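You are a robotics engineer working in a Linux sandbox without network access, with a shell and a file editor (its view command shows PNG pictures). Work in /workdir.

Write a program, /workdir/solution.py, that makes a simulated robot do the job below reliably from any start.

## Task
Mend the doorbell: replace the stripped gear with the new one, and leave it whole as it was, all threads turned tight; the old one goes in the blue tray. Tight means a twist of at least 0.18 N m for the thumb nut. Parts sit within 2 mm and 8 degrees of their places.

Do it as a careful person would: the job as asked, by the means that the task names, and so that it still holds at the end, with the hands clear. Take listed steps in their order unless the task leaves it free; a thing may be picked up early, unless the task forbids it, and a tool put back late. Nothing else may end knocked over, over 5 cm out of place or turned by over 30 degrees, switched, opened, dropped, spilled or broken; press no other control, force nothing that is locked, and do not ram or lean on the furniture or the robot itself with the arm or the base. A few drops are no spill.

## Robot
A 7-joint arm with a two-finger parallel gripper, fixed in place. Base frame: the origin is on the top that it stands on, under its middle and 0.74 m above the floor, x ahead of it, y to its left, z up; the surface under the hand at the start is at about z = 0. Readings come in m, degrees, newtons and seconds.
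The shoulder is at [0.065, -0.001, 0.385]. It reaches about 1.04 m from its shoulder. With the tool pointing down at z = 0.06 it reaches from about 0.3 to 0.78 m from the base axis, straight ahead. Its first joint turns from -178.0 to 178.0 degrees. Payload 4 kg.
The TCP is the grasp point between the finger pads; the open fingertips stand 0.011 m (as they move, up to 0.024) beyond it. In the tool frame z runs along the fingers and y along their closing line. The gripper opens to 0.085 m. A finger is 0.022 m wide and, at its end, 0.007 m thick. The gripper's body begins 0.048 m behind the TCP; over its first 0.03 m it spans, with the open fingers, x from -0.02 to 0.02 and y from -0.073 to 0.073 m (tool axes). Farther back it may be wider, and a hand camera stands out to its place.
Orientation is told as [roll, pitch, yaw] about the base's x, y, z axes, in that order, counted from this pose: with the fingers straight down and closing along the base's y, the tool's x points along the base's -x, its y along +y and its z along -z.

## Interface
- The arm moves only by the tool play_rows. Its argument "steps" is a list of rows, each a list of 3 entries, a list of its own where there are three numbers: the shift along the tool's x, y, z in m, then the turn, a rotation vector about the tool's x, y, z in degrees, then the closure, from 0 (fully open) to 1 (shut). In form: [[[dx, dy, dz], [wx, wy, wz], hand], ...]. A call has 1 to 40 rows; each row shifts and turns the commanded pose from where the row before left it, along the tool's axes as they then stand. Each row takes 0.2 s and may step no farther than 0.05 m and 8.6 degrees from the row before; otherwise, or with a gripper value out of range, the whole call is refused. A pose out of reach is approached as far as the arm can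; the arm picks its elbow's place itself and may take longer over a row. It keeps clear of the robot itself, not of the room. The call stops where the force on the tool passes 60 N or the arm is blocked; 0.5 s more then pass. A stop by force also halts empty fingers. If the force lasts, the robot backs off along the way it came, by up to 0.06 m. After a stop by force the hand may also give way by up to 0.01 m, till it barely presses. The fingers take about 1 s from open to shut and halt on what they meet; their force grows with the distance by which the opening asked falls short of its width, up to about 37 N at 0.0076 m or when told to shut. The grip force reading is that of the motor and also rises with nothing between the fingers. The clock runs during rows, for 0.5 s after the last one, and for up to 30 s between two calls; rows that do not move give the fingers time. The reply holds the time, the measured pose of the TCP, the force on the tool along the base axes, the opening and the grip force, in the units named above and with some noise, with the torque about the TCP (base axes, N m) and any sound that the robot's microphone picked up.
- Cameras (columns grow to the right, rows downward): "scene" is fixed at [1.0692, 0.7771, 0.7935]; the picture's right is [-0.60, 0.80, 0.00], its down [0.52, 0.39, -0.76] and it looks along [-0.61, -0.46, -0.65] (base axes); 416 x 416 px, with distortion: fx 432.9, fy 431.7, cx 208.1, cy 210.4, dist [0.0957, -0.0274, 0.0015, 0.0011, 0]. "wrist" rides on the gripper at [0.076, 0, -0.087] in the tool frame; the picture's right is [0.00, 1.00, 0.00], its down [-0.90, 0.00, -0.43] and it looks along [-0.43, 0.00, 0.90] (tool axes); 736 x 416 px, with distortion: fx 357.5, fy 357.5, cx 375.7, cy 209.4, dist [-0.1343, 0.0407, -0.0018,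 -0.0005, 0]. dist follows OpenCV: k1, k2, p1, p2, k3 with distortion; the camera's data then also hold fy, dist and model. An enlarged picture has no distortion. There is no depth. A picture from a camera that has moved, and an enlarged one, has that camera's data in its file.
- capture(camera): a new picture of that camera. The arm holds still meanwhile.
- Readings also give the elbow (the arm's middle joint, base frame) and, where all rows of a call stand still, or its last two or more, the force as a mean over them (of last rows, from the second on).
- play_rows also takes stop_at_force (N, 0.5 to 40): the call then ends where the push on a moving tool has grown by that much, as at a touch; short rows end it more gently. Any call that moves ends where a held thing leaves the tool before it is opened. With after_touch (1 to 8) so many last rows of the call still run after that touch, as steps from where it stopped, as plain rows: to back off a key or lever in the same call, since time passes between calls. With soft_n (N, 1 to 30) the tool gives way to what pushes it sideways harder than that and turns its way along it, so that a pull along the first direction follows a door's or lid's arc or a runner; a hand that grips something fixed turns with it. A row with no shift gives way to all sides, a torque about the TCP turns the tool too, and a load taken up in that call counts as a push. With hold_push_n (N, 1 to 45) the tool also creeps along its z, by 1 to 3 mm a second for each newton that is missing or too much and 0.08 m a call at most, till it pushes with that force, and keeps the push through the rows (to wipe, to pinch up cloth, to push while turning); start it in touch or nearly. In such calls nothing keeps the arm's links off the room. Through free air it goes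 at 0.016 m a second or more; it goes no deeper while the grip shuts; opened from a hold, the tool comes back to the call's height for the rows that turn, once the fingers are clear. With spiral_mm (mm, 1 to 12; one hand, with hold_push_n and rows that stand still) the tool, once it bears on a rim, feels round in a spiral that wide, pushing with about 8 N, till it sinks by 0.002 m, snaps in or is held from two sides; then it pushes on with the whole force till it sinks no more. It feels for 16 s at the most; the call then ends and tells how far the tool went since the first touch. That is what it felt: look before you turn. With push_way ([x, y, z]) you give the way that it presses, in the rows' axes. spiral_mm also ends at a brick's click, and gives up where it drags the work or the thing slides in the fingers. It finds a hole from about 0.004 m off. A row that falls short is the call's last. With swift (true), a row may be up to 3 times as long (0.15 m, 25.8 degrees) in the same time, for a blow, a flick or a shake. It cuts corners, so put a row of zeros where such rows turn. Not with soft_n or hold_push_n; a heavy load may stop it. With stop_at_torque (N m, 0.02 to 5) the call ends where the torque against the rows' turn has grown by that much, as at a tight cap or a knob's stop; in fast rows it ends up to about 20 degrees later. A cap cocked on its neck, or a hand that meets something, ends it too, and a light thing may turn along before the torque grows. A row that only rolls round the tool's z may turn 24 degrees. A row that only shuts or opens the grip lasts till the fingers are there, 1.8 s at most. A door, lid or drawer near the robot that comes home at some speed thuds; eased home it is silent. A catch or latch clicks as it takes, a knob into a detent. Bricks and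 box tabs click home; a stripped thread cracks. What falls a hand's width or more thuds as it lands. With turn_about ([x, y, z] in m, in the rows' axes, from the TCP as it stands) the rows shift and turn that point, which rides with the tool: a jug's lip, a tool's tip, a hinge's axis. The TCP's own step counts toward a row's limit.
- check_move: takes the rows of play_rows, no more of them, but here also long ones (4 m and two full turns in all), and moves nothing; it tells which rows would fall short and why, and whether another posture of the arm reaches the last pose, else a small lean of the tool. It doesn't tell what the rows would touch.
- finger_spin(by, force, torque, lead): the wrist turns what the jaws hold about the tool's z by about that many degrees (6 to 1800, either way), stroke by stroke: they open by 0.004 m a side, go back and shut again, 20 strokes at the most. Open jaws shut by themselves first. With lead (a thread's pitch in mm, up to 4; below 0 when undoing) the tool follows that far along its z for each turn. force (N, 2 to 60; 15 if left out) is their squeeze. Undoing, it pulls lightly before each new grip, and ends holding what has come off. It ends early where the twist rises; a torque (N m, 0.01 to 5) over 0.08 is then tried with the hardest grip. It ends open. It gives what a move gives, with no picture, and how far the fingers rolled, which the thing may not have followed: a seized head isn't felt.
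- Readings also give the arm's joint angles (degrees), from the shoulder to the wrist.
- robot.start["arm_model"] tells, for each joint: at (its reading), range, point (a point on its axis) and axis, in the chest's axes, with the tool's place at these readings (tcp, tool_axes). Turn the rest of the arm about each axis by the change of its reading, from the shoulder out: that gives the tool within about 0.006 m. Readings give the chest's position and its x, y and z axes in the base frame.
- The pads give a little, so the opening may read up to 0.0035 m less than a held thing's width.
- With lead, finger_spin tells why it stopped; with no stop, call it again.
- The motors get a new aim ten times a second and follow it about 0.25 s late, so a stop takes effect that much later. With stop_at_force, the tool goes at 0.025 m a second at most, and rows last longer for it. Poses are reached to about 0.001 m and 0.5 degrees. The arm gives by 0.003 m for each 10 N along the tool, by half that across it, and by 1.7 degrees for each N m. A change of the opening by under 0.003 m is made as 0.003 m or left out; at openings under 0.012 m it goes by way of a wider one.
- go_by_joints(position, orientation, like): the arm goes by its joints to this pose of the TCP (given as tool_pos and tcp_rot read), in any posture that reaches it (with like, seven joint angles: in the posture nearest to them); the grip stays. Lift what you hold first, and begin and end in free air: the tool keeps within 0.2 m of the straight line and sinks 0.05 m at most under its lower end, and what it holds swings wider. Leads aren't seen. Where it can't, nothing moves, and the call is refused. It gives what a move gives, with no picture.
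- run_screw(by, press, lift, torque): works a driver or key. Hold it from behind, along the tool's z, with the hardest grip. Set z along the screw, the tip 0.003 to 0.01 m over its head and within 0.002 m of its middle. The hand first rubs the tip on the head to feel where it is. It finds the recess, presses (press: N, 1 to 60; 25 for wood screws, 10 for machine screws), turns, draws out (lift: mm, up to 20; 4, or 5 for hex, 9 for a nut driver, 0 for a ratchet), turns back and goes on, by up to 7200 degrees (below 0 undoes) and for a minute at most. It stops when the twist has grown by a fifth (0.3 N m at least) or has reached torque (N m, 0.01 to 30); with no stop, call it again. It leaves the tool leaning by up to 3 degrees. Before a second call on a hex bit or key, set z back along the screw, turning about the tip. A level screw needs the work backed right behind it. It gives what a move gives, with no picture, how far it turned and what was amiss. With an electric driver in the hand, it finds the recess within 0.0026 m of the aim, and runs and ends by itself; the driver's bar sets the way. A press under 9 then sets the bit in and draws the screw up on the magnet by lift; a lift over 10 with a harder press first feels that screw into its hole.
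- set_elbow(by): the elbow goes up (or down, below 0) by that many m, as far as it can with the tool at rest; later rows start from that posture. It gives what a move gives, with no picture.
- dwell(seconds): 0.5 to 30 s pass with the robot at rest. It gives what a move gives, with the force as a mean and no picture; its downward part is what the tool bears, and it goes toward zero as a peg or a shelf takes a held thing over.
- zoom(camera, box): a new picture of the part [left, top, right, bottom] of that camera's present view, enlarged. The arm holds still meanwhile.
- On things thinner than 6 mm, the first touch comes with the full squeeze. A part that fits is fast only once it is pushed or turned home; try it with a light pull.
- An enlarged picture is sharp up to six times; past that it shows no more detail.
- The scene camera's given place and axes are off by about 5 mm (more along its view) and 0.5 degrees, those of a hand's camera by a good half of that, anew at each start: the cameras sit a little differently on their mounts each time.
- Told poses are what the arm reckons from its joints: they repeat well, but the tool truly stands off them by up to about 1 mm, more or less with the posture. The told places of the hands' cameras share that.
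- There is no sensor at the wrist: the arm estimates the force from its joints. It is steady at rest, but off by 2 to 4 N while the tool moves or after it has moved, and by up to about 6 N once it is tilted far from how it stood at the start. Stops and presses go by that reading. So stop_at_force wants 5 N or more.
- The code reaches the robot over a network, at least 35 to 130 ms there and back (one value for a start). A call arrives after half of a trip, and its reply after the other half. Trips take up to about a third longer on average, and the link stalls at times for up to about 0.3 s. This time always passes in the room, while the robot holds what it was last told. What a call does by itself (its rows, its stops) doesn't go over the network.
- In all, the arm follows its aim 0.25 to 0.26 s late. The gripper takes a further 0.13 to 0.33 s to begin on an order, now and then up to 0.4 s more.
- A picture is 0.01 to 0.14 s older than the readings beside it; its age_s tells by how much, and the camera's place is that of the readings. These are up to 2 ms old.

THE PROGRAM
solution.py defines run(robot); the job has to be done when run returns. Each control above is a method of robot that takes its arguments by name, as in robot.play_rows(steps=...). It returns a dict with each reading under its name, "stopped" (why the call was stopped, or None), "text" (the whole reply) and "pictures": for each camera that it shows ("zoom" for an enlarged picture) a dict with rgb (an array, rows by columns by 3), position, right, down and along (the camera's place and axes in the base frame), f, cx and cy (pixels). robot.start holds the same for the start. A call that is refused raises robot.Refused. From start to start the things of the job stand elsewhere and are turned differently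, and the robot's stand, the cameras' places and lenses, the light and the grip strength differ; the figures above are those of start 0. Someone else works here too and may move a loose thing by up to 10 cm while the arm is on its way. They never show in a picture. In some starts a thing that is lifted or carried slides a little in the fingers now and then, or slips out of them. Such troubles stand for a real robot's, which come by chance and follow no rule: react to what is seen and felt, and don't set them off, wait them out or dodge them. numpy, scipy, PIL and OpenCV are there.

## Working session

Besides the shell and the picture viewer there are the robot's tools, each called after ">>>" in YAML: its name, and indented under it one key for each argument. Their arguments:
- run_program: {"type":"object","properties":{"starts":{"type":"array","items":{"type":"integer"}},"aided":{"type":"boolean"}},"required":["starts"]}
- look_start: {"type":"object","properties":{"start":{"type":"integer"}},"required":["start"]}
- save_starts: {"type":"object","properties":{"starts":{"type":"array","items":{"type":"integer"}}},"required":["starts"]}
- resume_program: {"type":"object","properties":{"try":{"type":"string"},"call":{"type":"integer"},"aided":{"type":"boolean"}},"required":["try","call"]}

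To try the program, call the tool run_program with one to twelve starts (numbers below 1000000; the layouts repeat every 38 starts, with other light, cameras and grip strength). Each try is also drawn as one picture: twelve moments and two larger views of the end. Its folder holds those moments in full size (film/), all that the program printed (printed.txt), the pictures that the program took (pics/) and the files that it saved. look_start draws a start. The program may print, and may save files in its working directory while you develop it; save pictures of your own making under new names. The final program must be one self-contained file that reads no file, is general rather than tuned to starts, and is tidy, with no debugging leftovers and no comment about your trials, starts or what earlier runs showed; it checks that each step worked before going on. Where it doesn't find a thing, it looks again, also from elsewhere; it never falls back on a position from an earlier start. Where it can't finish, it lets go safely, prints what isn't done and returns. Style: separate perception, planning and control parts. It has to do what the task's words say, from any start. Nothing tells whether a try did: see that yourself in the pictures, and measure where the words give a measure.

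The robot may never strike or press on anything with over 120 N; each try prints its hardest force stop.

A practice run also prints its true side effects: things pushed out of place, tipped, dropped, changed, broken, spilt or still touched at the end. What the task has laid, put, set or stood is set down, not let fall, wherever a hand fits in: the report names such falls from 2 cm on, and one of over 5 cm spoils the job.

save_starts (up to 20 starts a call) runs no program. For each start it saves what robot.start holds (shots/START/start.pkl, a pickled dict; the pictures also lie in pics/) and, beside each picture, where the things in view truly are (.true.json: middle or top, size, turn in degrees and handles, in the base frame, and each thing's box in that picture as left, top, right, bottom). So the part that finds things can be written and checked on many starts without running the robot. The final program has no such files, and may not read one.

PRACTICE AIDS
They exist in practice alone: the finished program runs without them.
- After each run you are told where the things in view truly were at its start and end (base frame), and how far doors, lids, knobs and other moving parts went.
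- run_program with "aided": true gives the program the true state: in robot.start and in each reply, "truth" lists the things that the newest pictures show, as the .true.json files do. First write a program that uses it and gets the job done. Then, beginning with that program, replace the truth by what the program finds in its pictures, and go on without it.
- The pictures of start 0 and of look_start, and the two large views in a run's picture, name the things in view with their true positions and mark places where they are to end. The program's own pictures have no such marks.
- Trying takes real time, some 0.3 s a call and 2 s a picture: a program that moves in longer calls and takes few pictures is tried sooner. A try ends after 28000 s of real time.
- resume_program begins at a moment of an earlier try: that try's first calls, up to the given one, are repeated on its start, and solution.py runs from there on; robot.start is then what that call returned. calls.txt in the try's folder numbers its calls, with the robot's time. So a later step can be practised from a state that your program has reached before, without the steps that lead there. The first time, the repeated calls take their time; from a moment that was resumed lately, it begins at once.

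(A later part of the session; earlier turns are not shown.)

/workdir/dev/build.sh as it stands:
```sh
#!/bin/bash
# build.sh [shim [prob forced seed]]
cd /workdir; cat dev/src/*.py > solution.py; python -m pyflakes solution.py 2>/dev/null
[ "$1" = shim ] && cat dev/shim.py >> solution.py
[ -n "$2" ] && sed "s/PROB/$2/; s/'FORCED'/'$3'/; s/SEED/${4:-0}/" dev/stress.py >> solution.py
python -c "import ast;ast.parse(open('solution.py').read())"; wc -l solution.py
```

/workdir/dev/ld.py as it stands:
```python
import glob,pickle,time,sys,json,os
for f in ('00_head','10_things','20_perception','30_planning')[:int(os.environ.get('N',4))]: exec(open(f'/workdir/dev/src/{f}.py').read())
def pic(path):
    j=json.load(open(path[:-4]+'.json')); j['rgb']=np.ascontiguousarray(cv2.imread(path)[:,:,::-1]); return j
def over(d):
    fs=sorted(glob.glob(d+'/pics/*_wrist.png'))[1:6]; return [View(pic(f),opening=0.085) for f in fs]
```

```bash
cd /workdir && cat dev/src/40_control.py
```

```text
# ---------------------------------------------------------------------------------------------
# Control
# ---------------------------------------------------------------------------------------------

def reported_pose(reply):
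    R = Rotation.from_euler("xyz", reply["tcp_rot"], degrees=True).as_matrix()
    return Pose(np.array(reply["tool_pos"], float), R @ np.diag([-1.0, 1.0, -1.0]))


class Arm:
    """Moves to poses. The robot takes steps from its last aim, so that aim is kept track of."""

    def __init__(self, robot):
        self.robot = robot
        self.reply = robot.start
        self.aim = self.pose
        self.closure = 0.0
        self.held = None        # the part in the fingers
        self.hold = None        # its pose in the tool's frame
        self.held_width = 0.0
        self.parted = None      # the pose in which a part last left them

    @property
    def pose(self):
        return reported_pose(self.reply)

    @property
    def width(self):
        return self.reply["gripper_width"]

    @property
    def carried(self):
        return self.pose @ self.hold

    def carrying(self, pose):
        """The tool's pose that brings the held part to this one."""
        return pose @ self.hold.inverse()

    @property
    def wound(self):
        """Whether tilting the tool has left the elbow far to one side, or the wrist turned over."""
        angles = self.reply["joint angles"]
        return tilt_of(self.aim) < 5 and (abs(angles[2]) > 62 or abs(angles[4]) > 100)

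    def trust_readings(self, weight=1.0):
        """Moves the reckoned aim toward the pose that the robot reports."""
        pose = self.pose
        error = Rotation.from_matrix(self.aim.R.T @ pose.R).as_rotvec()
        self.aim = Pose(self.aim.p + weight * (pose.p - self.aim.p),
                        self.aim.R @ Rotation.from_rotvec(weight * error).as_matrix())

    def take(self, part, hold):
        self.held, self.hold, self.held_width = part, hold, self.width

    def lose(self):
        if self.held:
            self.held, self.parted = None, self.carried

    def check_load(self):
        gone = "left the tool" in (self.reply["stopped"] or "")
        if self.held and (gone or self.width < self.held_width - 0.004):
            part = self.held
            self.lose()
            self.trust_readings()
            raise Mishap(f"the {part.name} slipped out of the fingers")

    def play(self, rows, **stops):
        """Runs the rows, and tells whether they were stopped."""
        for i in range(0, len(rows), 40):
            self.reply = self.robot.play_rows(steps=rows[i:i + 40], **stops)
            self.check_load()
            if self.reply["stopped"]:
                return True
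        return False

    def rows_to(self, poses):
        rows = []
        for pose in poses:
            step = self.aim.inverse() @ pose
            twist = Rotation.from_matrix(step.R).as_rotvec(degrees=True)
            rows.append([step.p.tolist(), twist.tolist(), self.closure])
            self.aim = pose
        return rows

    def move(self, *goals):
        """Goes through free air by way of the goals."""
        poses, step = [self.aim], 0.02 if self.held else 0.045
        for goal in goals:
            if np.linalg.norm(goal.p - poses[-1].p) + np.abs(goal.R - poses[-1].R).max() > 1e-6:
                poses += path(poses[-1], goal, step, 8.2)
        if len(poses) == 1:
            return
        stopped = self.play(self.rows_to(poses[1:]))
        off = np.linalg.norm(self.pose.p - self.aim.p)
        self.trust_readings(1.0 if stopped or off > 0.003 else 0.35)
        if stopped or off > 0.02:
            raise Mishap("the arm didn't get through")

    def unwind(self, place):
        """Goes by the joints to the plainest posture, where the robot finds a way to it."""
        with contextlib.suppress(self.robot.Refused):
            self.reply = self.robot.go_by_joints(
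                position=place.tolist(), orientation=[0, 0, wrap(outward(place) + 180)],
                like=[outward(place), 20, 0, 90, 0, 70, 0])
        self.trust_readings()
        self.check_load()

    def settle(self, goal):
        """Goes to a goal that has to be met closely."""
        for _ in range(3):
            self.move(goal)
            if apart(self.pose.p, goal.p) < 0.0006:
                break

    def feel(self, way, goal, force, beyond=0.0):
        """Feels its way straight on till it is level with goal, or that far beyond it.

        Gives how far short of goal it ended. A touch that comes early is tried a second time.
        """
        for _ in range(2):
            end = self.aim.shifted(way * (way @ (goal.p - self.aim.p) + beyond))
            stopped = self.play(self.rows_to(path(self.aim, end, 0.004, 8)), stop_at_force=force)
            short = way @ (goal.p - self.pose.p)
            if stopped:
                self.aim = self.aim.shifted(way * (way @ (self.pose.p - self.aim.p)))
            if not stopped or short < 0.002:
                break
        return short

    def drag(self, shift, force):
        """Moves sideways while it presses on what lies under the fingertips."""
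        poses = path(self.aim, self.aim.shifted(shift), 0.002, 8)
        self.play(self.rows_to(poses), hold_push_n=force)
        self.trust_readings()

    def roll(self, degrees):
        """Turns the tool about its own z."""
        count = math.ceil(abs(degrees) / 23)
        self.aim = Pose(self.aim.p, self.aim.R @ turn("z", degrees))
        if self.play([[[0, 0, 0], [0, 0, degrees / count], self.closure]] * count):
            self.trust_readings()

    def open(self, width):
        self.lose()
        if self.closure != 1 - width / FULL_OPENING:
            self.closure = 1 - width / FULL_OPENING
            self.play([[[0, 0, 0], [0, 0, 0], self.closure]])

    def shut(self, width):
        """Shuts the fingers, and tells whether they met something of this width."""
        self.closure = 1.0
        self.play([[[0, 0, 0], [0, 0, 0], self.closure]])
        return -0.0045 < self.width - width < 0.003

    def twist_home(self, torque, pitch):
        """Turns what lies between the fingers, and tells whether the twist rose to the torque."""
        self.reply = self.robot.finger_spin(by=60, force=60, torque=torque, lead=1000 * pitch)
        self.trust_readings()
        self.closure = 1 - self.width / FULL_OPENING
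        return "torque asked" in self.reply["text"]


class Camera:
    """The camera on the hand."""

    def __init__(self, arm):
        self.arm = arm
        self.mount = np.zeros(3)
        self.first = View(arm.robot.start["pictures"]["wrist"])
        self.first_pose = arm.pose

    def wide(self):
        reply = self.arm.robot.capture(camera="wrist")
        return View(reply["pictures"]["wrist"], self.mount, self.arm.width)

    def close(self, point, radius):
        """An enlarged view of what lies within radius of a point."""
        point = (self.first_pose @ self.arm.pose.inverse()).place(point)
        size = np.array(self.first.rgb.shape[1::-1])
        pixels = radius * self.first.focal[0] / np.linalg.norm(point - self.first.origin)
        half = size * np.clip(pixels / size[1], 1 / 12, 1 / 2)
        middle = np.clip(self.first.project(point), half, size - half)
        box = np.r_[middle - half, middle + half].tolist()
        return View(self.arm.robot.zoom(camera="wrist", box=box)["pictures"]["zoom"], self.mount)
```

```bash
cd /workdir && cat dev/src/50_job.py
```

```text
# ---------------------------------------------------------------------------------------------
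# The job
# ---------------------------------------------------------------------------------------------

TIGHT = 0.25        # N m, with a margin over what is asked
STROKE = 250        # of the wrist, in turning the nut
NUT_BAND = NUT.bands[0]
NUT_GRIP_Z = NUT_BAND.z - NUT_BAND.depth + TIP      # of the TCP over the nut's foot
NUT_OPENING = NUT_BAND.width + SLACK
THREAD_END = NUT.seat_z + PITCH * THREAD_TURN / 360
NUDGES = ((0, 0, 0), (0, 0, 0), (0.001, 0, 2), (-0.001, 0, -2), (0, 0.001, -4), (0, -0.001, 4))


def is_at(seen, seat):
    """Whether a part that was looked for lies on its seat, as far as one view can tell."""
    return (seen is not None and apart(seen.p, seat.p) < 0.0025
            and abs(seen.p[2] - seat.p[2]) < 0.003)


class Job:
    """Joins perception, planning and control into the steps of the job."""

    def __init__(self, robot):
        self.robot = robot
        self.arm = Arm(robot)
        self.camera = Camera(self.arm)
        self.room = None
        self.wood = None        # the hues of the table
        self.seats = {}         # for each part's shape, its pose on the bell
        self.grips = {}         # and the grip at which it was taken from there

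    # Getting about

    def hand(self):
        """Points on the hand and on what it holds, in the tool's frame."""
        load = [self.arm.hold.place(self.arm.held.shape.hull)] if self.arm.held else []
        return np.vstack([hand_points(self.arm.width), *load])

    def route_to(self, goal):
        return plan_route(self.room, self.arm.aim, goal, self.hand(), self.arm.held is not None)

    def travel(self, goal):
        if self.room is None:
            return self.arm.move(self.arm.aim.lifted_to(max(HIGH, self.arm.aim.p[2])), goal)
        if self.arm.wound:
            here, z = self.arm.aim, HIGH + 0.09
            aloft = tool_pose(nearest_in_reach(here.p, z, 0.42), z, here.yaw)
            self.arm.move(*self.route_to(aloft))
            self.arm.unwind(aloft.p)
        self.arm.move(*self.route_to(goal))

    def way_out(self, tool):
        return UP if self.arm.held else -tool.R[:, 2]

    def over(self, tool):
        """The pose on the way out from this one at which the hand is free to move about."""
        way = self.way_out(tool)
        return tool.shifted(way * max(0.03, self.room.headroom(tool.place(self.hand())) / way[2]))

    def rise(self):
        self.arm.move(self.over(self.arm.aim))

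    def stances(self, place, lowest, turns):
        """Takes the hand round over a place, higher up where the leaflet is in the way."""
        side = 1 if wrist_turn(self.arm.aim) > 0 else -1
        for angle in turns:
            for z in np.linspace(lowest, HIGH, 7):
                near = nearest_in_reach(place, z)
                tool = tool_pose(near, z, outward(near) + side * angle)
                if z == HIGH or self.room.leaflet_gap(arm_points(tool, self.hand())).min() > 0.025:
                    break
            self.travel(tool)
            yield

    def look_round(self, place, z=HIGH, turns=(144, 72, 0, -72, -144)):
        if not self.arm.held:
            self.arm.open(FULL_OPENING)
        return [self.camera.wide() for _ in self.stances(place, z, turns)]

    def search(self, place):
        """Maps of the table: first round a place, then from over the bell and all about it."""
        yield Mosaic(self.look_round(place, 0.17), self.wood, place, 0.3)
        bell = self.room.bell
        for centre in [bell] + [bell + 0.2 * heading(outward(bell) + a) for a in (90, -90, 180)]:
            yield Mosaic(self.look_round(centre), self.wood, centre, 0.45)

    # Learning where things are

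    def wide_views(self):
        """Views in which to look for the bell: the fixed camera's, and the hand's from all over."""
        yield View(self.robot.start["pictures"]["scene"])
        for angle in (0, 40, -40, 80, -80):
            yield from self.look_round(0.55 * heading(angle), turns=(60, -60))
            yield View(self.robot.capture(camera="scene")["pictures"]["scene"])

    def find_bell(self):
        """The bell's place, and views from over it."""
        for view in self.wide_views():
            for place in spot_bell(view):
                views = self.look_round(place)
                seen = [p for near in views for p in spot_bell(near) if apart(p, place) < 0.08]
                if len(seen) >= 3:
                    return np.median(seen, axis=0), views
        raise Failure("the doorbell wasn't found")

    def measure_nut(self, place):
        """Looks at the nut from three sides, which gives the bell's axis and the camera's mount."""
        guess = Pose.flat(place, NUT.seat_z)
        for z in (0.145, 0.155, 0.15):
            views = [self.camera.close(NUT.middle(guess), 0.032)
                     for _ in self.stances(place, z, (STROKE / 2, 0, -STROKE / 2))]
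            poses, scores = zip(*(fit(view, NUT.shape, guess, 0.014, 15, 0.01) for view in views))
            axis, mount, misfit = solve_mount(views, poses, NUT.seat_z)
            if min(scores) > SURE and misfit < 0.0015:
                self.camera.mount = mount
                return Pose.flat(axis, NUT.seat_z, poses[0].yaw)
        raise Failure("the thumb nut wasn't made out")

    def note_tray(self, mosaic, least=0.75):
        """Takes the tray's pose from a map, and tells whether that shows it well enough."""
        tray, score = mosaic.tray()
        if score > least:
            self.room.fixed[TRAY] = tray
        return score > least

    def find_tray(self, mosaics):
        if not any(self.note_tray(mosaic, 0.5) for mosaic in mosaics):
            raise Failure("the blue tray wasn't found")
        return self.room.fixed[TRAY]

    def survey(self):
        """Finds the bell, the tray and the leaflet, and maps the table round them."""
        bell, views = self.find_bell()
        self.wood = np.median([table_hues(view, bell) for view in views], axis=0)
        overview = Mosaic(views, self.wood, bell, 0.45)
        self.room = Room(Pose.flat(bell, 0, base_yaw(views, bell)), overview)
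        self.find_tray(itertools.chain([overview], self.search(bell)))
        nut = self.measure_nut(bell)
        self.room.centre_bell(nut)
        self.seats[NUT.shape] = nut.lifted_to(THREAD_END)

    def inspect(self, part, point):
        """Looks from three sides for a part that lies in any way near a point."""
        views = [self.camera.close(point + 0.01 * UP, part.shape.radius + 0.02)
                 for _ in self.stances(point, 0.15, (120, 0, -120))]
        views = [view for view in views if view.shows(point)]
        if len(views) < 2:
            return None
        pose, score = locate(views, part, point)
        return self.room.at_rest(part, pose) if score > FAIRLY_SURE else None

    def guesses(self, part):
        """Where a part may lie: first where it was last seen, then wherever a search finds it."""
        last = self.room.parts.pop(part, None)
        yield last
        for mosaic in self.search((last or self.arm.parted or self.arm.aim).p):
            self.note_tray(mosaic)
            self.room.add_map(mosaic)
            for point in self.room.hiding_places(part, mosaic):
                yield self.inspect(part, point)

    def sight(self, part, guess, shift, spin, rise=0.0):
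        """A close look at a part: its pose, or None where it isn't near the guess."""
        view = self.camera.close(part.middle(guess), part.radius + shift + 0.005)
        pose, score = fit(view, part.shape, guess, shift, min(spin, part.symmetry / 2), rise)
        return pose if score > SURE else None

    def first_sight(self, part):
        """The pose of the part that is now the topmost on the bell, level or knocked askew."""
        bell, yaw = self.room.bell, self.room.fixed[BASE].yaw
        for angle in (0, 60, -60):
            self.travel(self.over(tool_pose(bell, part.seat_z + TIP, outward(bell) + angle)))
            self.arm.open(part.bands[0].width + SLACK)
            if part is OLD_GEAR:
                view = self.camera.close(at(bell, part.seat_z), GEAR_DISTANCE + 0.024)
                guesses = [Pose.flat(bell + GEAR_DISTANCE * heading(side), part.seat_z, side)
                           for side in yaw + np.arange(0, 360, 90)]
                pose, score = best(fit(view, part.shape, guess, 0.005, 10) for guess in guesses)
                pose = pose if score > SURE else None
            else:
                pose = self.sight(part, Pose.flat(bell, part.seat_z, yaw), 0.003, 180)
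            if pose:
                return pose
        pose = self.inspect(part, at(bell, part.seat_z))
        if pose is None:
            raise Failure(f"the {part.name} wasn't made out on the bell")
        return pose

    def find(self, part, shunned=()):
        """Brings the open hand over a part; gives the part's pose and how to grasp it."""
        for guess in filter(None, self.guesses(part)):
            grasp = plan_grasp(self.room, part, guess, self.grips.get(part.shape), shunned)
            if grasp is None:
                self.make_room(part, guess)
                continue
            self.room.parts[part] = guess
            self.travel(self.over(grasp.tool(guess)))
            self.arm.open(grasp.width + SLACK)
            doubtful = abs(self.room.hover(part, guess)) > 0.001
            pose = self.sight(part, guess, 0.006, 9, 0.012 * doubtful)
            if pose:
                self.room.parts[part] = self.room.at_rest(part, pose)
                return self.room.parts[part], grasp
            del self.room.parts[part]
        raise Failure(f"the {part.name} wasn't found within reach")

    def check_hold(self):
        """Looks at the held part, which may have slid or swung between the fingers."""
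        part, tool, guess = self.arm.held, self.arm.pose, self.arm.carried
        view = self.camera.close(part.middle(guess), part.radius + 0.01)
        spin = min(14, part.symmetry / 2)
        pose, score = fit(view, part.shape, guess, 0.006, spin, 0.008, 12, [tool.R[:, 1]])
        if score < SURE:
            return
        if between(pose.R[:, 2], guess.R[:, 2]) < 2.5:
            R = guess.R @ turn("z", (guess.inverse() @ pose).yaw)
            level = Pose(part.middle(pose) - R @ part.shape.middle, R)
            slid = abs(level.p[2] - guess.p[2]) > 0.001
            pose, _ = fit(view, part.shape, level if slid else level.lifted_to(guess.p[2]),
                          0.002, min(spin, 2), 0.002 * slid)
        self.arm.hold = tool.inverse() @ pose

    # Handling

    def let_go(self):
        if is_steep(self.arm.aim):  # the gong leans on a finger, and tips over as that is drawn out
            self.arm.open(FULL_OPENING)
            self.arm.move(drawn_back(self.arm.aim))
        else:
            self.arm.open(min(FULL_OPENING, max(self.arm.width + SLACK, 0.03)))

    def pick(self, part, pose, grasp):
        """Comes down on a part, grips it and lifts it; tells whether that worked."""
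        tool = grasp.tool(pose)
        way = tool.R[:, 2]
        self.arm.settle(tool.shifted(way * (way @ (self.arm.aim.p - tool.p))))
        if self.arm.feel(way, tool, 8) > 0.003:
            return False
        if self.room.skims(tool):   # only a corner takes the part, so it has to go all the way down
            self.arm.feel(-UP, tool, 6, 0.008)
            self.arm.move(self.arm.aim.lifted_to(self.arm.pose.p[2] + 0.001))
        if self.arm.shut(grasp.width):
            seen = self.sight(part, pose, 0.004, 14)
            if seen or not grasp.plain:
                if part is not NEW_GEAR and part.shape not in self.grips:
                    self.seats[part.shape] = part.seated(seen or pose)
                    self.grips[part.shape] = grasp.grip
                self.arm.take(part, self.arm.pose.inverse() @ seen if seen else grasp.hold)
                del self.room.parts[part]
                if self.arm.feel(UP, self.over(self.arm.aim), 12) < 0.006:
                    return True
                self.arm.feel(-UP, tool, 8)
                self.room.parts[part] = pose
        self.arm.open(grasp.width + SLACK)
        return False

    def pick_up(self, part):
        """Picks a part up in whatever way it can, and tells whether that is fit to put it on."""
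        if self.arm.held:
            self.park()
        shunned = []
        for _ in range(6):
            pose, grasp = self.find(part, shunned)
            if self.pick(part, pose, grasp):
                return grasp.plain and pose.lean < 1
            self.rise()
            shunned.append(grasp.tool(pose))
            if len(shunned) % 2 == 0:
                del self.room.parts[part]
        raise Failure(f"the {part.name} couldn't be picked up")

    def make_room(self, part, pose):
        """Where it can, shifts what keeps the fingers from a part, or draws the part clear."""
        for other in self.room.neighbours(part, pose):
            if plan_grasp(self.room, other, self.room.parts[other]):
                self.room.parts[part] = pose
                self.pick_up(other)
                self.park()
                raise Mishap(f"the {other.name} was in the way")
        if plan := plan_drag(self.room, part, pose):
            tool, shift = plan
            self.travel(self.over(tool))
            self.arm.shut(0)
            if self.arm.feel(tool.R[:, 2], tool, 6, 0.004) < 0.006:
                self.arm.drag(shift, 6)
            self.rise()
            raise Mishap(f"the {part.name} had to be drawn into the open")

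    def fetch(self, part):
        """Picks a part up squarely; where it lies badly, it is first shifted or stood upright."""
        if not any(self.pick_up(part) for _ in range(6)):
            raise Failure(f"the {part.name} couldn't be stood upright")

    def release(self, pose):
        """Lets go of the held part; gives its pose as it is then seen, if that is near this one."""
        part = self.arm.held
        self.let_go()
        self.room.parts[part] = pose
        self.rise()
        seen = self.sight(part, pose, 0.005, 10, 0.008)
        if seen:
            self.room.parts[part] = self.room.at_rest(part, seen)
        return seen

    def set_down(self, spot, facing):
        """Sets the held part on a spot, and tells whether it met the ground there."""
        part = self.arm.held
        self.travel(self.over(resting_tool(part, self.arm.hold, spot, facing)))
        self.check_hold()
        tool = resting_tool(part, self.arm.hold, spot, facing)
        self.arm.move(tool.lifted_to(self.arm.aim.p[2]))
        if not -0.007 < self.arm.feel(-UP, tool, 6, 0.009) < 0.005:
            self.rise()
            return False
        pose = self.arm.carried
        if not self.release(Pose.flat(part.middle(pose), spot[2], pose.yaw)) or pose.lean > 25:
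            del self.room.parts[part]
        return True

    def park(self):
        """Sets the held part down on a free spot of the table."""
        part, shunned = self.arm.held, []
        for _ in range(4):
            spot, facing = plan_spot(self.room, part, self.arm.hold, self.arm.width,
                                     self.arm.aim.yaw, shunned)
            if self.set_down(spot, facing):
                return
            shunned.append(spot)
        raise Failure(f"the {part.name} couldn't be set down")

    def slide_on(self, seat):
        """Lowers the held part to a seat; where it doesn't go on, it is laid aside again."""
        part = self.arm.held
        self.travel(self.over(self.arm.carrying(seat)))
        for x, y, yaw in NUDGES:
            self.check_hold()
            tool = self.arm.carrying(Pose.flat(seat.p[:2] + (x, y), seat.p[2], seat.yaw + yaw))
            above = tool.shifted((part.clear_z + 0.006 - seat.p[2]) * UP)
            self.arm.move(above.lifted_to(self.arm.aim.p[2]))
            self.arm.settle(above)
            if self.arm.feel(-UP, tool, 8, 0.004) < 0.002:
                return
            self.arm.feel(UP, above, 12)
        self.park()
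        raise Mishap(f"the {part.name} didn't go on")

    # The nut

    def nut_tool(self, turned, side):
        """The tool on the nut when that is turned so far from tight, at one end of a stroke."""
        z = NUT.seat_z + NUT_GRIP_Z + PITCH * np.clip(turned, 0, THREAD_TURN) / 360
        return tool_pose(self.room.bell, z, outward(self.room.bell) + side * STROKE / 2)

    def grip_nut(self, tool):
        self.arm.move(tool)
        if not self.arm.shut(NUT_BAND.width):
            raise Mishap("the thumb nut isn't between the fingers")

    def unscrew(self):
        """Turns the nut off stroke by stroke, and ends with it in the fingers."""
        tool = self.nut_tool(0, -1)
        self.travel(self.over(tool))
        self.arm.open(NUT_OPENING)
        self.arm.feel(-UP, tool, 8)
        for turned in range(STROKE, 2 * THREAD_TURN, STROKE):
            self.grip_nut(self.nut_tool(turned - STROKE, -1))
            self.arm.roll(-STROKE)
            tool = self.nut_tool(turned, 1)
            if turned > THREAD_TURN:
                self.arm.move(tool)
                if self.arm.feel(UP, tool.shifted(0.008 * UP), 7) < 0.002:
                    self.arm.take(NUT, tool_pose((0, 0), NUT_GRIP_Z, 15).inverse())
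                    self.grips[NUT.shape] = None
                    del self.room.parts[NUT]
                    return
                self.arm.move(tool)
            self.arm.open(NUT_OPENING)
            self.arm.roll(STROKE)
        raise Failure("the thumb nut didn't come off")

    def start_nut(self):
        """Sets the held nut on the end of the thread and gives it its first stroke."""
        bell, yaw = self.room.bell, self.nut_tool(0, 1).yaw - self.arm.hold.inverse().yaw
        yaw += wrap(self.seats[NUT.shape].yaw - yaw, NUT.symmetry)
        self.slide_on(Pose.flat(bell, THREAD_END, yaw))
        pressed = self.arm.carried.p[2] - 0.001
        self.arm.move(*(self.arm.carrying(Pose.flat(bell, pressed - PITCH * a / 360, yaw - a))
                        for a in np.linspace(0, STROKE, 33)))
        self.room.parts[NUT] = self.arm.carried

    def run_down(self, turned):
        """Turns the nut home from so far out and on, and tells whether it then bears the twist."""
        self.arm.open(NUT_OPENING)
        self.arm.move(self.nut_tool(turned, -1))
        for left in range(turned, -120, -STROKE):
            self.arm.roll(-STROKE)
            self.grip_nut(self.nut_tool(left, 1))
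            self.arm.roll(STROKE)
            self.arm.open(NUT_OPENING)
        self.arm.move(self.nut_tool(0, 0))
        return self.arm.twist_home(TIGHT, PITCH)

    # The steps, each for one part

    def get_ready(self, part):
        """Finds a loose part, and brings it nearer where it can't be taken squarely."""
        _, grasp = self.find(part)
        if not grasp.plain:
            self.pick_up(part)
            self.park()

    def take_off(self, part):
        """Ends with the part in the fingers."""
        if part is NUT and part.shape not in self.grips:
            return self.unscrew()
        if part.shape not in self.seats:
            self.room.parts[part] = self.first_sight(part)
            self.seats[part.shape] = part.seated(self.room.parts[part])
            if part is OLD_GEAR:
                self.room.fixed[SPINDLE] = self.seats[part.shape].lifted_to(0)
        self.fetch(part)

    def lay_aside(self, part):
        self.take_off(part)
        self.park()
        if part not in self.room.parts:
            raise Mishap(f"the {part.name} doesn't lie where it was set down")

    def look_at_tray(self):
        """The tray's pose as seen from over it."""
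        tray = self.room.fixed[TRAY]
        for _ in range(4):
            self.travel(tool_pose(tray.p, 0.15, across(tray)))
            here = Mosaic([self.camera.wide()], self.wood, tray.p, 0.25)
            last, tray = tray, self.find_tray(itertools.chain([here], self.search(tray.p)))
            if apart(last.p, tray.p) < 0.02:
                return tray
        raise Failure("the blue tray doesn't stay in its place")

    def scrap(self, part):
        tray = self.look_at_tray()
        self.take_off(part)
        if self.set_down(at(tray.p, TRAY_FLOOR), across(tray)) and part in self.room.parts:
            place = self.look_at_tray().inverse().place(self.room.parts[part].p)
            if (np.abs(place[:2]) < np.array(TRAY_SIZE) / 2 - part.radius).all():
                return
        raise Mishap(f"the {part.name} doesn't lie in the tray")

    def put_on(self, part):
        """The part is turned so that the hand stands much as it did in taking it off."""
        self.fetch(part)
        seat = self.seats[part.shape]
        change = self.grips[part.shape] - self.arm.hold.inverse().yaw
        change -= wrap(change, part.symmetry or 180)
        seat = Pose.flat(seat.p, part.seat_z, seat.yaw + change)
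        self.slide_on(seat)
        pose = self.release(seat)
        if not is_at(pose, seat) or abs(wrap(pose.yaw - seat.yaw)) > 7:
            raise Mishap(f"the {part.name} doesn't sit right")

    def reseat(self, part):
        """Puts a part on again unless it is seen on its seat."""
        if self.is_off(part) or not is_at(self.find(part)[0], self.seats[part.shape]):
            self.put_on(part)

    def screw_on(self, part):
        self.fetch(part)
        self.start_nut()
        tight = any(self.run_down(turned) for turned in [THREAD_TURN - STROKE] + 7 * [0])
        self.arm.open(NUT_OPENING)
        self.rise()
        seat = Pose.flat(self.room.bell, part.seat_z)
        seated = is_at(self.sight(part, seat, 0.004, 15, 0.008), seat)
        if not (tight or seated):
            raise Mishap(f"the {part.name} didn't take the thread")
        if not seated:
            raise Failure(f"the {part.name} stands too high")
        if not tight:
            raise Failure(f"the {part.name} didn't come tight")

    def persist(self, step, part):
        """Does a step, and begins it anew after a mishap."""
        for again in range(6):
            try:
                if again:
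                    self.recover(step, part)
                return step(part)
            except Mishap as mishap:
                print(f"Held up, as {mishap}.")
        raise Failure(f"the {part.name} went amiss too often")

    def is_off(self, part):
        """Whether a part was taken from its seat and isn't known to be back on it."""
        shape = part.shape
        return shape in self.grips and not is_at(self.room.parts.get(part), self.seats[shape])

    def recover(self, step, part):
        """Frees the hand. A part that was lost over its seat is first looked for there."""
        if not self.arm.held:
            self.let_go()
            seat = self.seats.get(part.shape)
            if seat and apart(self.arm.pose.p, seat.p) < 0.01:
                self.room.parts.setdefault(part, seat)
        self.arm.feel(UP, self.over(upright(self.arm.aim)), 20)
        if (step, part) == (self.put_on, GONG):     # it may have knocked the striker askew
            self.lay_aside(GONG)
            self.persist(self.reseat, STRIKER)

    def withdraw(self):
        """Sets down what is held, and takes the open hand up and away."""
        if self.room is None:
            return
        if self.arm.held:
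            with contextlib.suppress(Failure):
                self.park()
        if self.arm.held:
            self.arm.feel(-UP, self.arm.aim.lifted_to(0), 6)
        self.let_go()
        self.arm.feel(UP, self.over(upright(self.arm.aim)), 20)
        self.arm.move(self.arm.aim.lifted_to(max(0.22, self.arm.aim.p[2])))


def run(robot):
    job = Job(robot)
    undone = [("find", job.get_ready, NEW_GEAR)]
    undone += [("take off", job.lay_aside, part) for part in (NUT, GONG, STRIKER, PINION)]
    undone += [("lay in the tray", job.scrap, OLD_GEAR)]
    undone += [("put on", job.put_on, part) for part in (NEW_GEAR, PINION, STRIKER, GONG)]
    undone += [("screw on", job.screw_on, NUT)]
    try:
        job.survey()
        for words, step, part in list(undone):
            try:
                job.persist(step, part)
                undone.remove((words, step, part))
            except Failure as failure:
                if part is not OLD_GEAR or not job.is_off(part):
                    raise
                print(f"Going on, though {failure}.")
    except (Failure, robot.Refused) as failure:
        print(f"Stopped, as {failure}.")
    with contextlib.suppress(Failure, robot.Refused):
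        job.withdraw()
    if undone:
        print("Not done:", "; ".join(f"{words} the {part.name}" for words, _, part in undone))
    else:
        print("The doorbell is mended.")
```

```bash
cd /workdir && cat dev/t_ins.py; cat dev/shim.py; cat dev/stress.py; ls runs/057_start247 runs/058_start247; ls runs/*/loc_*.pkl | wc -l; nproc
```

```text
import sys; sys.path.insert(0,'dev')
from ld import *
from multiprocessing import Pool
cv2.setNumThreads(1)
P={p.name:p for p in (NUT,GONG,STRIKER,PINION,NEW_GEAR,OLD_GEAR)}
TN={'striker':'red striker','gong':'brass gong','pinion':'steel pinion'}
def load(f):
    d=pickle.load(open(f,'rb')); vs=[]
    for v in d['views']:
        o=View.__new__(View); o.__dict__.update(v); o._edges={}; vs.append(o)
    return d,vs,P[d['name']],d['truth'].get(TN.get(d['name'],d['name']))
def draw(V,part,pose,size=260):
    im=V.rgb[:,:,::-1].copy(); rows=part.shape.outline((V.origin-pose.p)@pose.R)
    for u,v in V.project(pose.place(rows[:,:3])): cv2.circle(im,(int(round(u)),int(round(v))),1,(0,255,0),-1)
    u=int(np.clip(V.project(part.middle(pose))[0],208,528)); return cv2.resize(im[:,u-208:u+208],(size,size),interpolation=cv2.INTER_AREA)
def one(f):
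    d,vs,part,t=load(f); point=d['middle']-0.022*UP
    vs=[v for v in vs if v.shows(point)]
    if not vs: return None
    t0=time.process_time(); pose,score=locate(vs,part,point); mid=part.middle(pose)
    m=Matcher(vs,part.shape,UP,True,True,()).aligned(Pose(mid,pose.R),0.0002)
    per=sorted(float(v.support(part.shape,mid[None],pose.R,0.0002)[0]) for v in m.views)
    return dict(per=per,f=f,name=part.name,p=pose.p,R=pose.R,score=score,t=t,point=point,cpu=time.process_time()-t0)
if __name__=='__main__':
    fs=sorted(glob.glob(sys.argv[1]+'/loc_*.pkl'))
    if len(sys.argv)>2: fs=[f for f in fs if (lambda d,vs,p,t: sys.argv[2] in p.name and apart(t['centre'],d['middle'])<0.03)(*load(f))]
    rs=Pool(2).map(one,fs,1); pickle.dump([r for r in rs if r],open('/tmp/ins.pkl','wb'))


# ---- development shim (not part of the final program)
import pickle as _pk, time as _tm, traceback as _tb
_LOG=open('log.txt','w'); _N=[0]; _LAST={}
_pr0=print
def _log(*a): _pr0(*a,file=_LOG,flush=True)
_KN={'stopped','text','time','tool_pos','tcp_rot','ft_force','ft_torque','gripper_width','grasp_force','joint angles','elbow','chest position','chest axes','pictures','truth','mean force',"joints allow a turn about the tool's z of",'arm_model'}
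_SEEN={}; _FIRST={}
def _truth(r):
    for t in r.get('truth') or []:
        if 'yaw' not in t or 'tilt' not in t or 'foot_top_z' not in t or t['name'] in('scrap','maple block','walnut strip'): continue
        k=(tuple(t['centre']),t['yaw'],t['tilt'],t['foot_top_z'][0]); _LAST[t['name']]=t; _FIRST.setdefault(t['name'],t)
        if _SEEN.get(t['name'])!=k: _SEEN[t['name']]=k; _log('        TRUE',t['name'],*k)
class _Proxy:
    def __init__(s,r): s._r=r; s.start=r.start; s.Refused=r.Refused; _truth(r.start)
    def __getattr__(s,name):
        f=getattr(s._r,name)
        def g(**kw):
            r=f(**kw); _N[0]+=1
            import sys; fr=sys._getframe(1); st=[]
            while fr and fr.f_code.co_name not in('run','_run'): st.append(fr.f_code.co_name); fr=fr.f_back
            k={a:(len(b) if a=='steps' else b) for a,b in kw.items() if a!='box'}
            if name in('zoom','capture'): _log(_N[0],name,'/'.join(st[::-1][-4:]))
            else: _log(_N[0],'/'.join(x for x in st[::-1][-5:] if x!='play'),*[f'{a[:12]}={b}' for a,b in k.items()],'t',r['time'],r['tool_pos'],r['tcp_rot'],'F',r['ft_force'],'Tz',r['ft_torque'][2],'w',r['gripper_width'],'j3',round(r['joint angles'][2]),'j7',round(r['joint angles'][6]),('STOP '+r['stopped'][:200]) if r['stopped'] else '',{a:r[a] for a in r if a not in _KN and not a.startswith('stopped')} or '')
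            _truth(r); return r
        return g
_fit0=fit; _loc0=locate
def _note(kind,view,shape,pose,score,t0,extra=''):
    part=[p for p in (NUT,GONG,STRIKER,PINION,NEW_GEAR) if p.shape is shape][0]; nm=part.name.split()[-1]
    ts=[t for n,t in _LAST.items() if nm in n]; e=''; c=part.middle(pose)
    if ts:
        t=min(ts,key=lambda t:apart(t['centre'],c)); e=f"ERR {np.round((c-t['centre'])*1e3,1)} yaw {wrap(pose.yaw-t['yaw'],part.symmetry or 1):.1f} truetilt {t['tilt']}"
    _log(f'    {kind} {nm} {np.round(pose.p,4)} yaw {pose.yaw:.1f} lean {pose.lean:.1f} score {score:.3f} {extra} cpu {_tm.process_time()-t0:.1f}',e)
    im=view.rgb[:,:,::-1].copy(); rows=shape.outline((view.origin-pose.p)@pose.R)
    for u,v in view.project(pose.place(rows[:,:3])): cv2.circle(im,(int(round(u)),int(round(v))),1,(0,255,0),-1)
    cv2.putText(im,f'{_N[0]} {nm} {score:.3f}',(5,20),0,0.7,(0,255,255),2); cv2.imwrite(f'fit_{_N[0]:03d}.jpg',im)
def fit(view,shape,guess,*a,**k):
    t0=_tm.process_time(); pose,score=_fit0(view,shape,guess,*a,**k); _note('FIT',view,shape,pose,score,t0,f'd {np.round((pose.p-guess.p)*1e3,1)}'); return pose,score
def locate(views,part,middle):
    t0=_tm.process_time(); pose,score=_loc0(views,part,middle); _note('LOC',views[-1],part.shape,pose,score,t0,f'from {np.round(middle,3)}')
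    _pk.dump(dict(views=[{k:v for k,v in vars(v).items() if k!='_edges'} for v in views],name=part.name,middle=middle+0.022*UP,truth=dict(_LAST)),open(f'loc_{_N[0]:03d}.pkl','wb')); return pose,score
_pg0=plan_grasp
def plan_grasp(room,part,pose,*a):
    t0=_tm.process_time(); g=_pg0(room,part,pose,*a)
    if g: tl=g.tool(pose); _log(f'    GRASP {part.name} lean {pose.lean:.0f} w {g.width} grip {g.grip} plain {g.plain} tilt {tilt_of(tl):.0f} rest {np.round(resting_tilt(part,g.hold))} wt {wrist_turn(tl):.0f} cpu {_tm.process_time()-t0:.1f}')
    else: _log('    GRASP none',part.name)
    return g
def print(*a,**k): _pr0(*[str(x).replace('Held up, as the ','').replace(' out of the fingers','') for x in a],**{'end':' ',**k}); _log('    SAY',*a)
_run=run
def run(robot):
    try: _run(_Proxy(robot))
    except Exception: _log(_tb.format_exc()); _pr0(_tb.format_exc()[-600:])
    _pk.dump((_FIRST,_LAST),open('truth.pkl','wb'))

# ---- stress: injected drops (development only)
_ST={'rng':None,'done':set()}; _P=float('PROB'); _FORCED=float('FORCED')
_mv0=Arm.move; _fl0=Arm.feel
def _rng(arm):
    if _ST['rng'] is None: _ST['rng']=np.random.default_rng(int(arm.robot.start['pictures']['scene']['f']*1000)+SEED)
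    return _ST['rng']
def _key(arm):
    import sys; fr=sys._getframe(2); st=[]
    while fr: st.append(fr.f_code.co_name); fr=fr.f_back
    step=[x for x in st if x in('lay_aside','scrap','put_on','screw_on')]
    return st,(arm.held,step[0] if step else None)
def _drop(arm,how):
    _pr0(f'[{how} {arm.held.name.split()[-1]}]',end=''); _log('    INJECT',how,arm.held.name)
    arm.robot.play_rows(steps=[[[0,0,0],[0,0,0],1-(arm.width+0.02)/0.085]])
    arm.reply=arm.robot.play_rows(steps=[[[0,0,0],[0,0,0],1.0]]); arm.held_width=1; arm.check_load()
def _move(arm,*goals):
    st,key=_key(arm)
    if arm.held and st[0]=='travel' and key[1] and key not in _ST['done']:
        _ST['done'].add(key); r=_rng(arm)
        if r.random()<_P:
            poses=[arm.aim]
            for g in goals: poses+=path(poses[-1],g,0.02,8)
            k=r.integers(1,len(poses)); _mv0(arm,*poses[1:k+1]); forced=r.random()<_FORCED
            if forced:
                a=arm.aim; T=tool_pose(a.p,a.p[2]+0.01,a.yaw,r.uniform(35,55))
                if in_reach(T) and arm.held is not GONG: _mv0(arm,T)
            _drop(arm,'F' if forced else 'N')
    return _mv0(arm,*goals)
def _feel(arm,way,goal,force,beyond=0.0):
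    st,key=_key(arm); key+=('feel',)
    if arm.held and st[0] in('pick','slide_on') and abs(goal.p[2]-arm.aim.p[2])>0.02 and key not in _ST['done']:
        _ST['done'].add(key); r=_rng(arm)
        if r.random()<_P/3:
            _fl0(arm,way,arm.aim.shifted(r.uniform(0.2,0.9)*(goal.p-arm.aim.p)),force); _drop(arm,'L')
    return _fl0(arm,way,goal,force,beyond)
Arm.move=_move; Arm.feel=_feel
runs/057_start247:
calls.txt
film
film.png
fit_029.jpg
fit_053.jpg
fit_077.jpg
fit_080.jpg
fit_086.jpg
fit_089.jpg
fit_094.jpg
fit_111.jpg
fit_127.jpg
fit_145.jpg
fit_163.jpg
fit_181.jpg
loc_029.pkl
loc_053.pkl
loc_077.pkl
loc_111.pkl
loc_127.pkl
loc_145.pkl
loc_163.pkl
loc_181.pkl
log.txt
pics
printed.txt
solution.py
truth.pkl

runs/058_start247:
calls.txt
film
film.png
fit_027.jpg
fit_053.jpg
fit_077.jpg
fit_080.jpg
fit_085.jpg
fit_088.jpg
fit_093.jpg
loc_027.pkl
loc_053.pkl
loc_077.pkl
log.txt
pics
printed.txt
solution.py
truth.pkl
540
2
```

```bash
cd /workdir && dev/build.sh && awk 'length>100' solution.py; cp solution.py dev/final_d.py; rm -rf dev/src_v9; cp -r dev/src dev/src_v9; dev/build.sh shim 0.12 0 7; cat dev/near.sh; cat dev/chk.py
```

```text
1943 solution.py
2034 solution.py
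#!/bin/bash
for d in runs/$1_start*; do echo "${d: -7} slide $(grep -c 'slide_on/\(_feel/\)\?feel' $d/log.txt) twist $(grep -c twist_home $d/log.txt) unwind $(grep -c /unwind $d/log.txt) loc $(grep -c ' LOC ' $d/log.txt) none $(grep -c 'GRASP none' $d/log.txt) low $(grep ' FIT ' $d/log.txt | grep -v 'FIT gear' | grep -c 'score 0.0[0-8]') stops: $(grep STOP $d/log.txt | grep -v 'changed by as much\|twist_home' | sed 's/.*STOP //; s/stopped in row [0-9]*\( of [0-9]*\)\?//' | cut -c1-50 | sort | uniq -c | tr '\n' ';' | tr -s ' ')"; done
import pickle,sys,glob,numpy as np
for d in sorted(glob.glob(f'/workdir/runs/{sys.argv[1]}_start*')):
    try: F,L=pickle.load(open(d+'/truth.pkl','rb'))
    except Exception as e: print(d,'no truth'); continue
    out=[]
    for n in L:
        if n in('leaflet','blue tray','stripped gear'):
            if n!='stripped gear': out.append(f"{n[:4]} {np.hypot(*(np.array(L[n]['centre'])-F[n]['centre'])[:2])*1e3:.0f}")
            continue
        ref=F['stripped gear'] if n=='new gear' and 'stripped gear' in F else F[n]
        out.append(f"{n.split()[-1]} {np.round((np.array(L[n]['centre'])-ref['centre'])*1e3).astype(int)} y{(L[n]['yaw']-ref['yaw']+180)%360-180:.0f} t{L[n]['tilt']:.0f}")
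    print(d[-7:],'|'.join(out))
```

>>> run_program:
  starts: [286,254,255,256,257,258,259,260]
  aided: true

```text
start 286: the program ran to its end; ended at 640 s after 329 calls; force stops 0; side effects: none; picture: runs/059_start286/film.png
truly, at the start (base frame, m): new gear middle [0.256, -0.555, 0.004], turned -91.0 degrees; brass gong middle [0.26, -0.39, 0.059], turned 90.0 degrees; thumb nut middle [0.26, -0.39, 0.094], turned 90.0 degrees; scrap top [0.24, -0.16, 0.004], turned 86.0 degrees; leaflet middle [0.031, -0.4, 0.133], turned 81.0 degrees; blue tray middle [0.24, -0.16, 0.013], turned 86.0 degrees
truly, at the end (base frame, m): brass gong middle [0.26, -0.39, 0.059], turned 90.0 degrees; thumb nut middle [0.26, -0.39, 0.094], turned -62.0 degrees; stripped gear middle [0.239, -0.161, 0.008], turned 166.0 degrees; scrap top [0.24, -0.16, 0.004], turned 86.0 degrees; leaflet middle [0.031, -0.4, 0.133], turned 81.0 degrees; blue tray middle [0.24, -0.16, 0.013], turned 86.0 degrees
The doorbell is mended.

start 254: the program ran to its end; ended at 699 s after 358 calls; force stops 0; side effects: none; picture: runs/059_start254/film.png
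truly, at the start (base frame, m): new gear middle [0.736, -0.221, 0.004], turned -14.0 degrees; brass gong middle [0.601, -0.163, 0.059], turned 135.0 degrees; thumb nut middle [0.601, -0.163, 0.094], turned 135.0 degrees; scrap top [0.424, -0.014, 0.004], turned 131.0 degrees; blue tray middle [0.424, -0.014, 0.013], turned 131.0 degrees; leaflet middle [0.364, -0.389, 0.133], turned 133.0 degrees
truly, at the end (base frame, m): brass gong middle [0.601, -0.162, 0.059], turned 135.0 degrees; thumb nut middle [0.601, -0.163, 0.094], turned -15.0 degrees; stripped gear middle [0.427, -0.015, 0.008], turned -127.0 degrees; scrap top [0.424, -0.014, 0.004], turned 131.0 degrees; blue tray middle [0.424, -0.014, 0.013], turned 131.0 degrees; leaflet middle [0.364, -0.389, 0.133], turned 133.0 degrees
[L pinion]pinion slipped. [N gear]stripped gear slipped. The doorbell is mended.

start 255: the program ran to its end; ended at 671 s after 357 calls; force stops 0; side effects: none; picture: runs/059_start255/film.png
truly, at the start (base frame, m): new gear middle [0.42, -0.218, 0.004], turned -44.0 degrees; brass gong middle [0.495, -0.127, 0.059], turned 135.0 degrees; thumb nut middle [0.495, -0.127, 0.094], turned 135.0 degrees; scrap top [0.318, 0.021, 0.004], turned 131.0 degrees; blue tray middle [0.318, 0.021, 0.013], turned 131.0 degrees; maple block middle [0.156, 0.289, 0.01], turned -135.0 degrees
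truly, at the end (base frame, m): brass gong middle [0.496, -0.128, 0.059], turned 135.0 degrees; thumb nut middle [0.495, -0.127, 0.094], turned -16.0 degrees; stripped gear middle [0.317, 0.021, 0.008], turned 121.0 degrees; scrap top [0.318, 0.021, 0.004], turned 131.0 degrees; blue tray middle [0.318, 0.021, 0.013], turned 131.0 degrees; leaflet middle [0.295, -0.383, 0.133], turned 122.0 degrees
[N gear]stripped gear slipped. The doorbell is mended.

start 256: the program ran to its end; ended at 560 s after 292 calls; force stops 0; side effects: none; picture: runs/059_start256/film.png
truly, at the start (base frame, m): new gear middle [0.546, -0.388, 0.004], turned -138.0 degrees; brass gong middle [0.495, -0.127, 0.059], turned 135.0 degrees; thumb nut middle [0.495, -0.127, 0.094], turned 135.0 degrees; scrap top [0.318, 0.021, 0.004], turned 131.0 degrees; blue tray middle [0.318, 0.021, 0.013], turned 131.0 degrees; leaflet middle [0.278, -0.226, 0.133], turned 140.0 degrees
truly, at the end (base frame, m): new gear middle [0.515, -0.147, 0.031], turned 135.0 degrees; steel pinion middle [0.495, -0.127, 0.039], turned 135.0 degrees; red striker middle [0.57, -0.023, 0.005], turned -27.0 degrees; brass gong middle [0.642, -0.321, 0.023], turned 135.0 degrees; thumb nut middle [0.652, -0.213, 0.012], turned -135.0 degrees; stripped gear middle [0.319, 0.019, 0.008], turned -149.0 degrees; scrap top [0.318, 0.021, 0.004], turned 131.0 degrees; blue tray middle [0.318, 0.021, 0.013], turned 131.0 degrees; leaflet middle [0.278, -0.226, 0.133], turned 140.0 degrees
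[N striker]striker slipped. Stopped, as the striker couldn't be set down. Not done: put on the striker; put on the gong; screw on the thumb nut

start 257: the program ran to its end; ended at 894 s after 462 calls; force stops 0; side effects: none; picture: runs/059_start257/film.png
truly, at the start (base frame, m): new gear middle [0.701, -0.084, 0.004], turned -34.0 degrees; brass gong middle [0.566, -0.057, 0.059], turned 135.0 degrees; thumb nut middle [0.566, -0.057, 0.094], turned 135.0 degrees; scrap top [0.389, 0.092, 0.004], turned 131.0 degrees; leaflet middle [0.441, -0.262, 0.133], turned 127.0 degrees; blue tray middle [0.389, 0.092, 0.013], turned 131.0 degrees
truly, at the end (base frame, m): brass gong middle [0.566, -0.056, 0.059], turned 135.0 degrees; thumb nut middle [0.566, -0.057, 0.094], turned -76.0 degrees; stripped gear middle [0.39, 0.093, 0.008], turned -150.0 degrees; scrap top [0.389, 0.092, 0.004], turned 131.0 degrees; leaflet middle [0.441, -0.262, 0.133], turned 127.0 degrees; blue tray middle [0.389, 0.092, 0.013], turned 131.0 degrees
[N nut]thumb nut slipped. [N gear]new gear slipped. The doorbell is mended.

start 258: the program ran to its end; ended at 921 s after 495 calls; force stops 0; side effects: none; picture: runs/059_start258/film.png
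truly, at the start (base frame, m): new gear middle [0.609, -0.224, 0.004], turned 75.0 degrees; brass gong middle [0.495, -0.127, 0.059], turned 135.0 degrees; thumb nut middle [0.495, -0.127, 0.094], turned 135.0 degrees; scrap top [0.318, 0.021, 0.004], turned 131.0 degrees; leaflet middle [0.285, -0.317, 0.133], turned 126.0 degrees
truly, at the end (base frame, m): brass gong middle [0.495, -0.128, 0.059], turned -48.0 degrees; thumb nut middle [0.495, -0.127, 0.094], turned -16.0 degrees; stripped gear middle [0.318, 0.022, 0.008], turned -149.0 degrees; scrap top [0.318, 0.021, 0.004], turned 131.0 degrees; leaflet middle [0.285, -0.317, 0.133], turned 126.0 degrees; blue tray middle [0.318, 0.021, 0.013], turned 131.0 degrees
gong slipped. gong slipped. [N gong]gong slipped. thumb nut slipped. The doorbell is mended.

start 259: the program ran to its end; ended at 802 s after 334 calls; force stops 0; side effects: none; picture: runs/059_start259/film.png
truly, at the start (base frame, m): new gear middle [0.774, -0.144, 0.004], turned 177.0 degrees; brass gong middle [0.636, -0.127, 0.059], turned 135.0 degrees; thumb nut middle [0.636, -0.127, 0.094], turned 135.0 degrees; scrap top [0.46, 0.021, 0.004], turned 131.0 degrees; blue tray middle [0.46, 0.021, 0.013], turned 131.0 degrees; maple block middle [0.298, 0.289, 0.01], turned -135.0 degrees
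truly, at the end (base frame, m): new gear middle [0.698, -0.279, 0.004], turned 170.0 degrees; brass gong middle [0.636, -0.127, 0.059], turned 135.0 degrees; thumb nut middle [0.636, -0.127, 0.1], turned -135.0 degrees; scrap top [0.46, 0.021, 0.004], turned 131.0 degrees; leaflet middle [0.405, -0.326, 0.133], turned 120.0 degrees
[N nut]thumb nut slipped. Stopped, as the thumb nut wasn't found within reach. Not done: take off the thumb nut; take off the gong; take off the striker; take off the pinion; lay in the tray the stripped gear; put on the new gear; put on the pinion; put on the striker; put on the gong; screw on the thumb nut

start 260: the program ran to its end; ended at 751 s after 382 calls; force stops 0; side effects: none; picture: runs/059_start260/film.png
truly, at the start (base frame, m): new gear middle [0.682, -0.255, 0.004], turned -82.0 degrees; brass gong middle [0.495, -0.127, 0.059], turned 135.0 degrees; thumb nut middle [0.495, -0.127, 0.094], turned 135.0 degrees; scrap top [0.318, 0.021, 0.004], turned 131.0 degrees; blue tray middle [0.318, 0.021, 0.013], turned 131.0 degrees
truly, at the end (base frame, m): brass gong middle [0.496, -0.127, 0.059], turned 134.0 degrees; thumb nut middle [0.495, -0.127, 0.094], turned -16.0 degrees; stripped gear middle [0.318, 0.022, 0.008], turned -152.0 degrees; scrap top [0.318, 0.021, 0.004], turned 131.0 degrees; leaflet middle [0.298, -0.307, 0.133], turned 117.0 degrees; blue tray middle [0.318, 0.021, 0.013], turned 131.0 degrees
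[N striker]striker slipped. The doorbell is mended.
```

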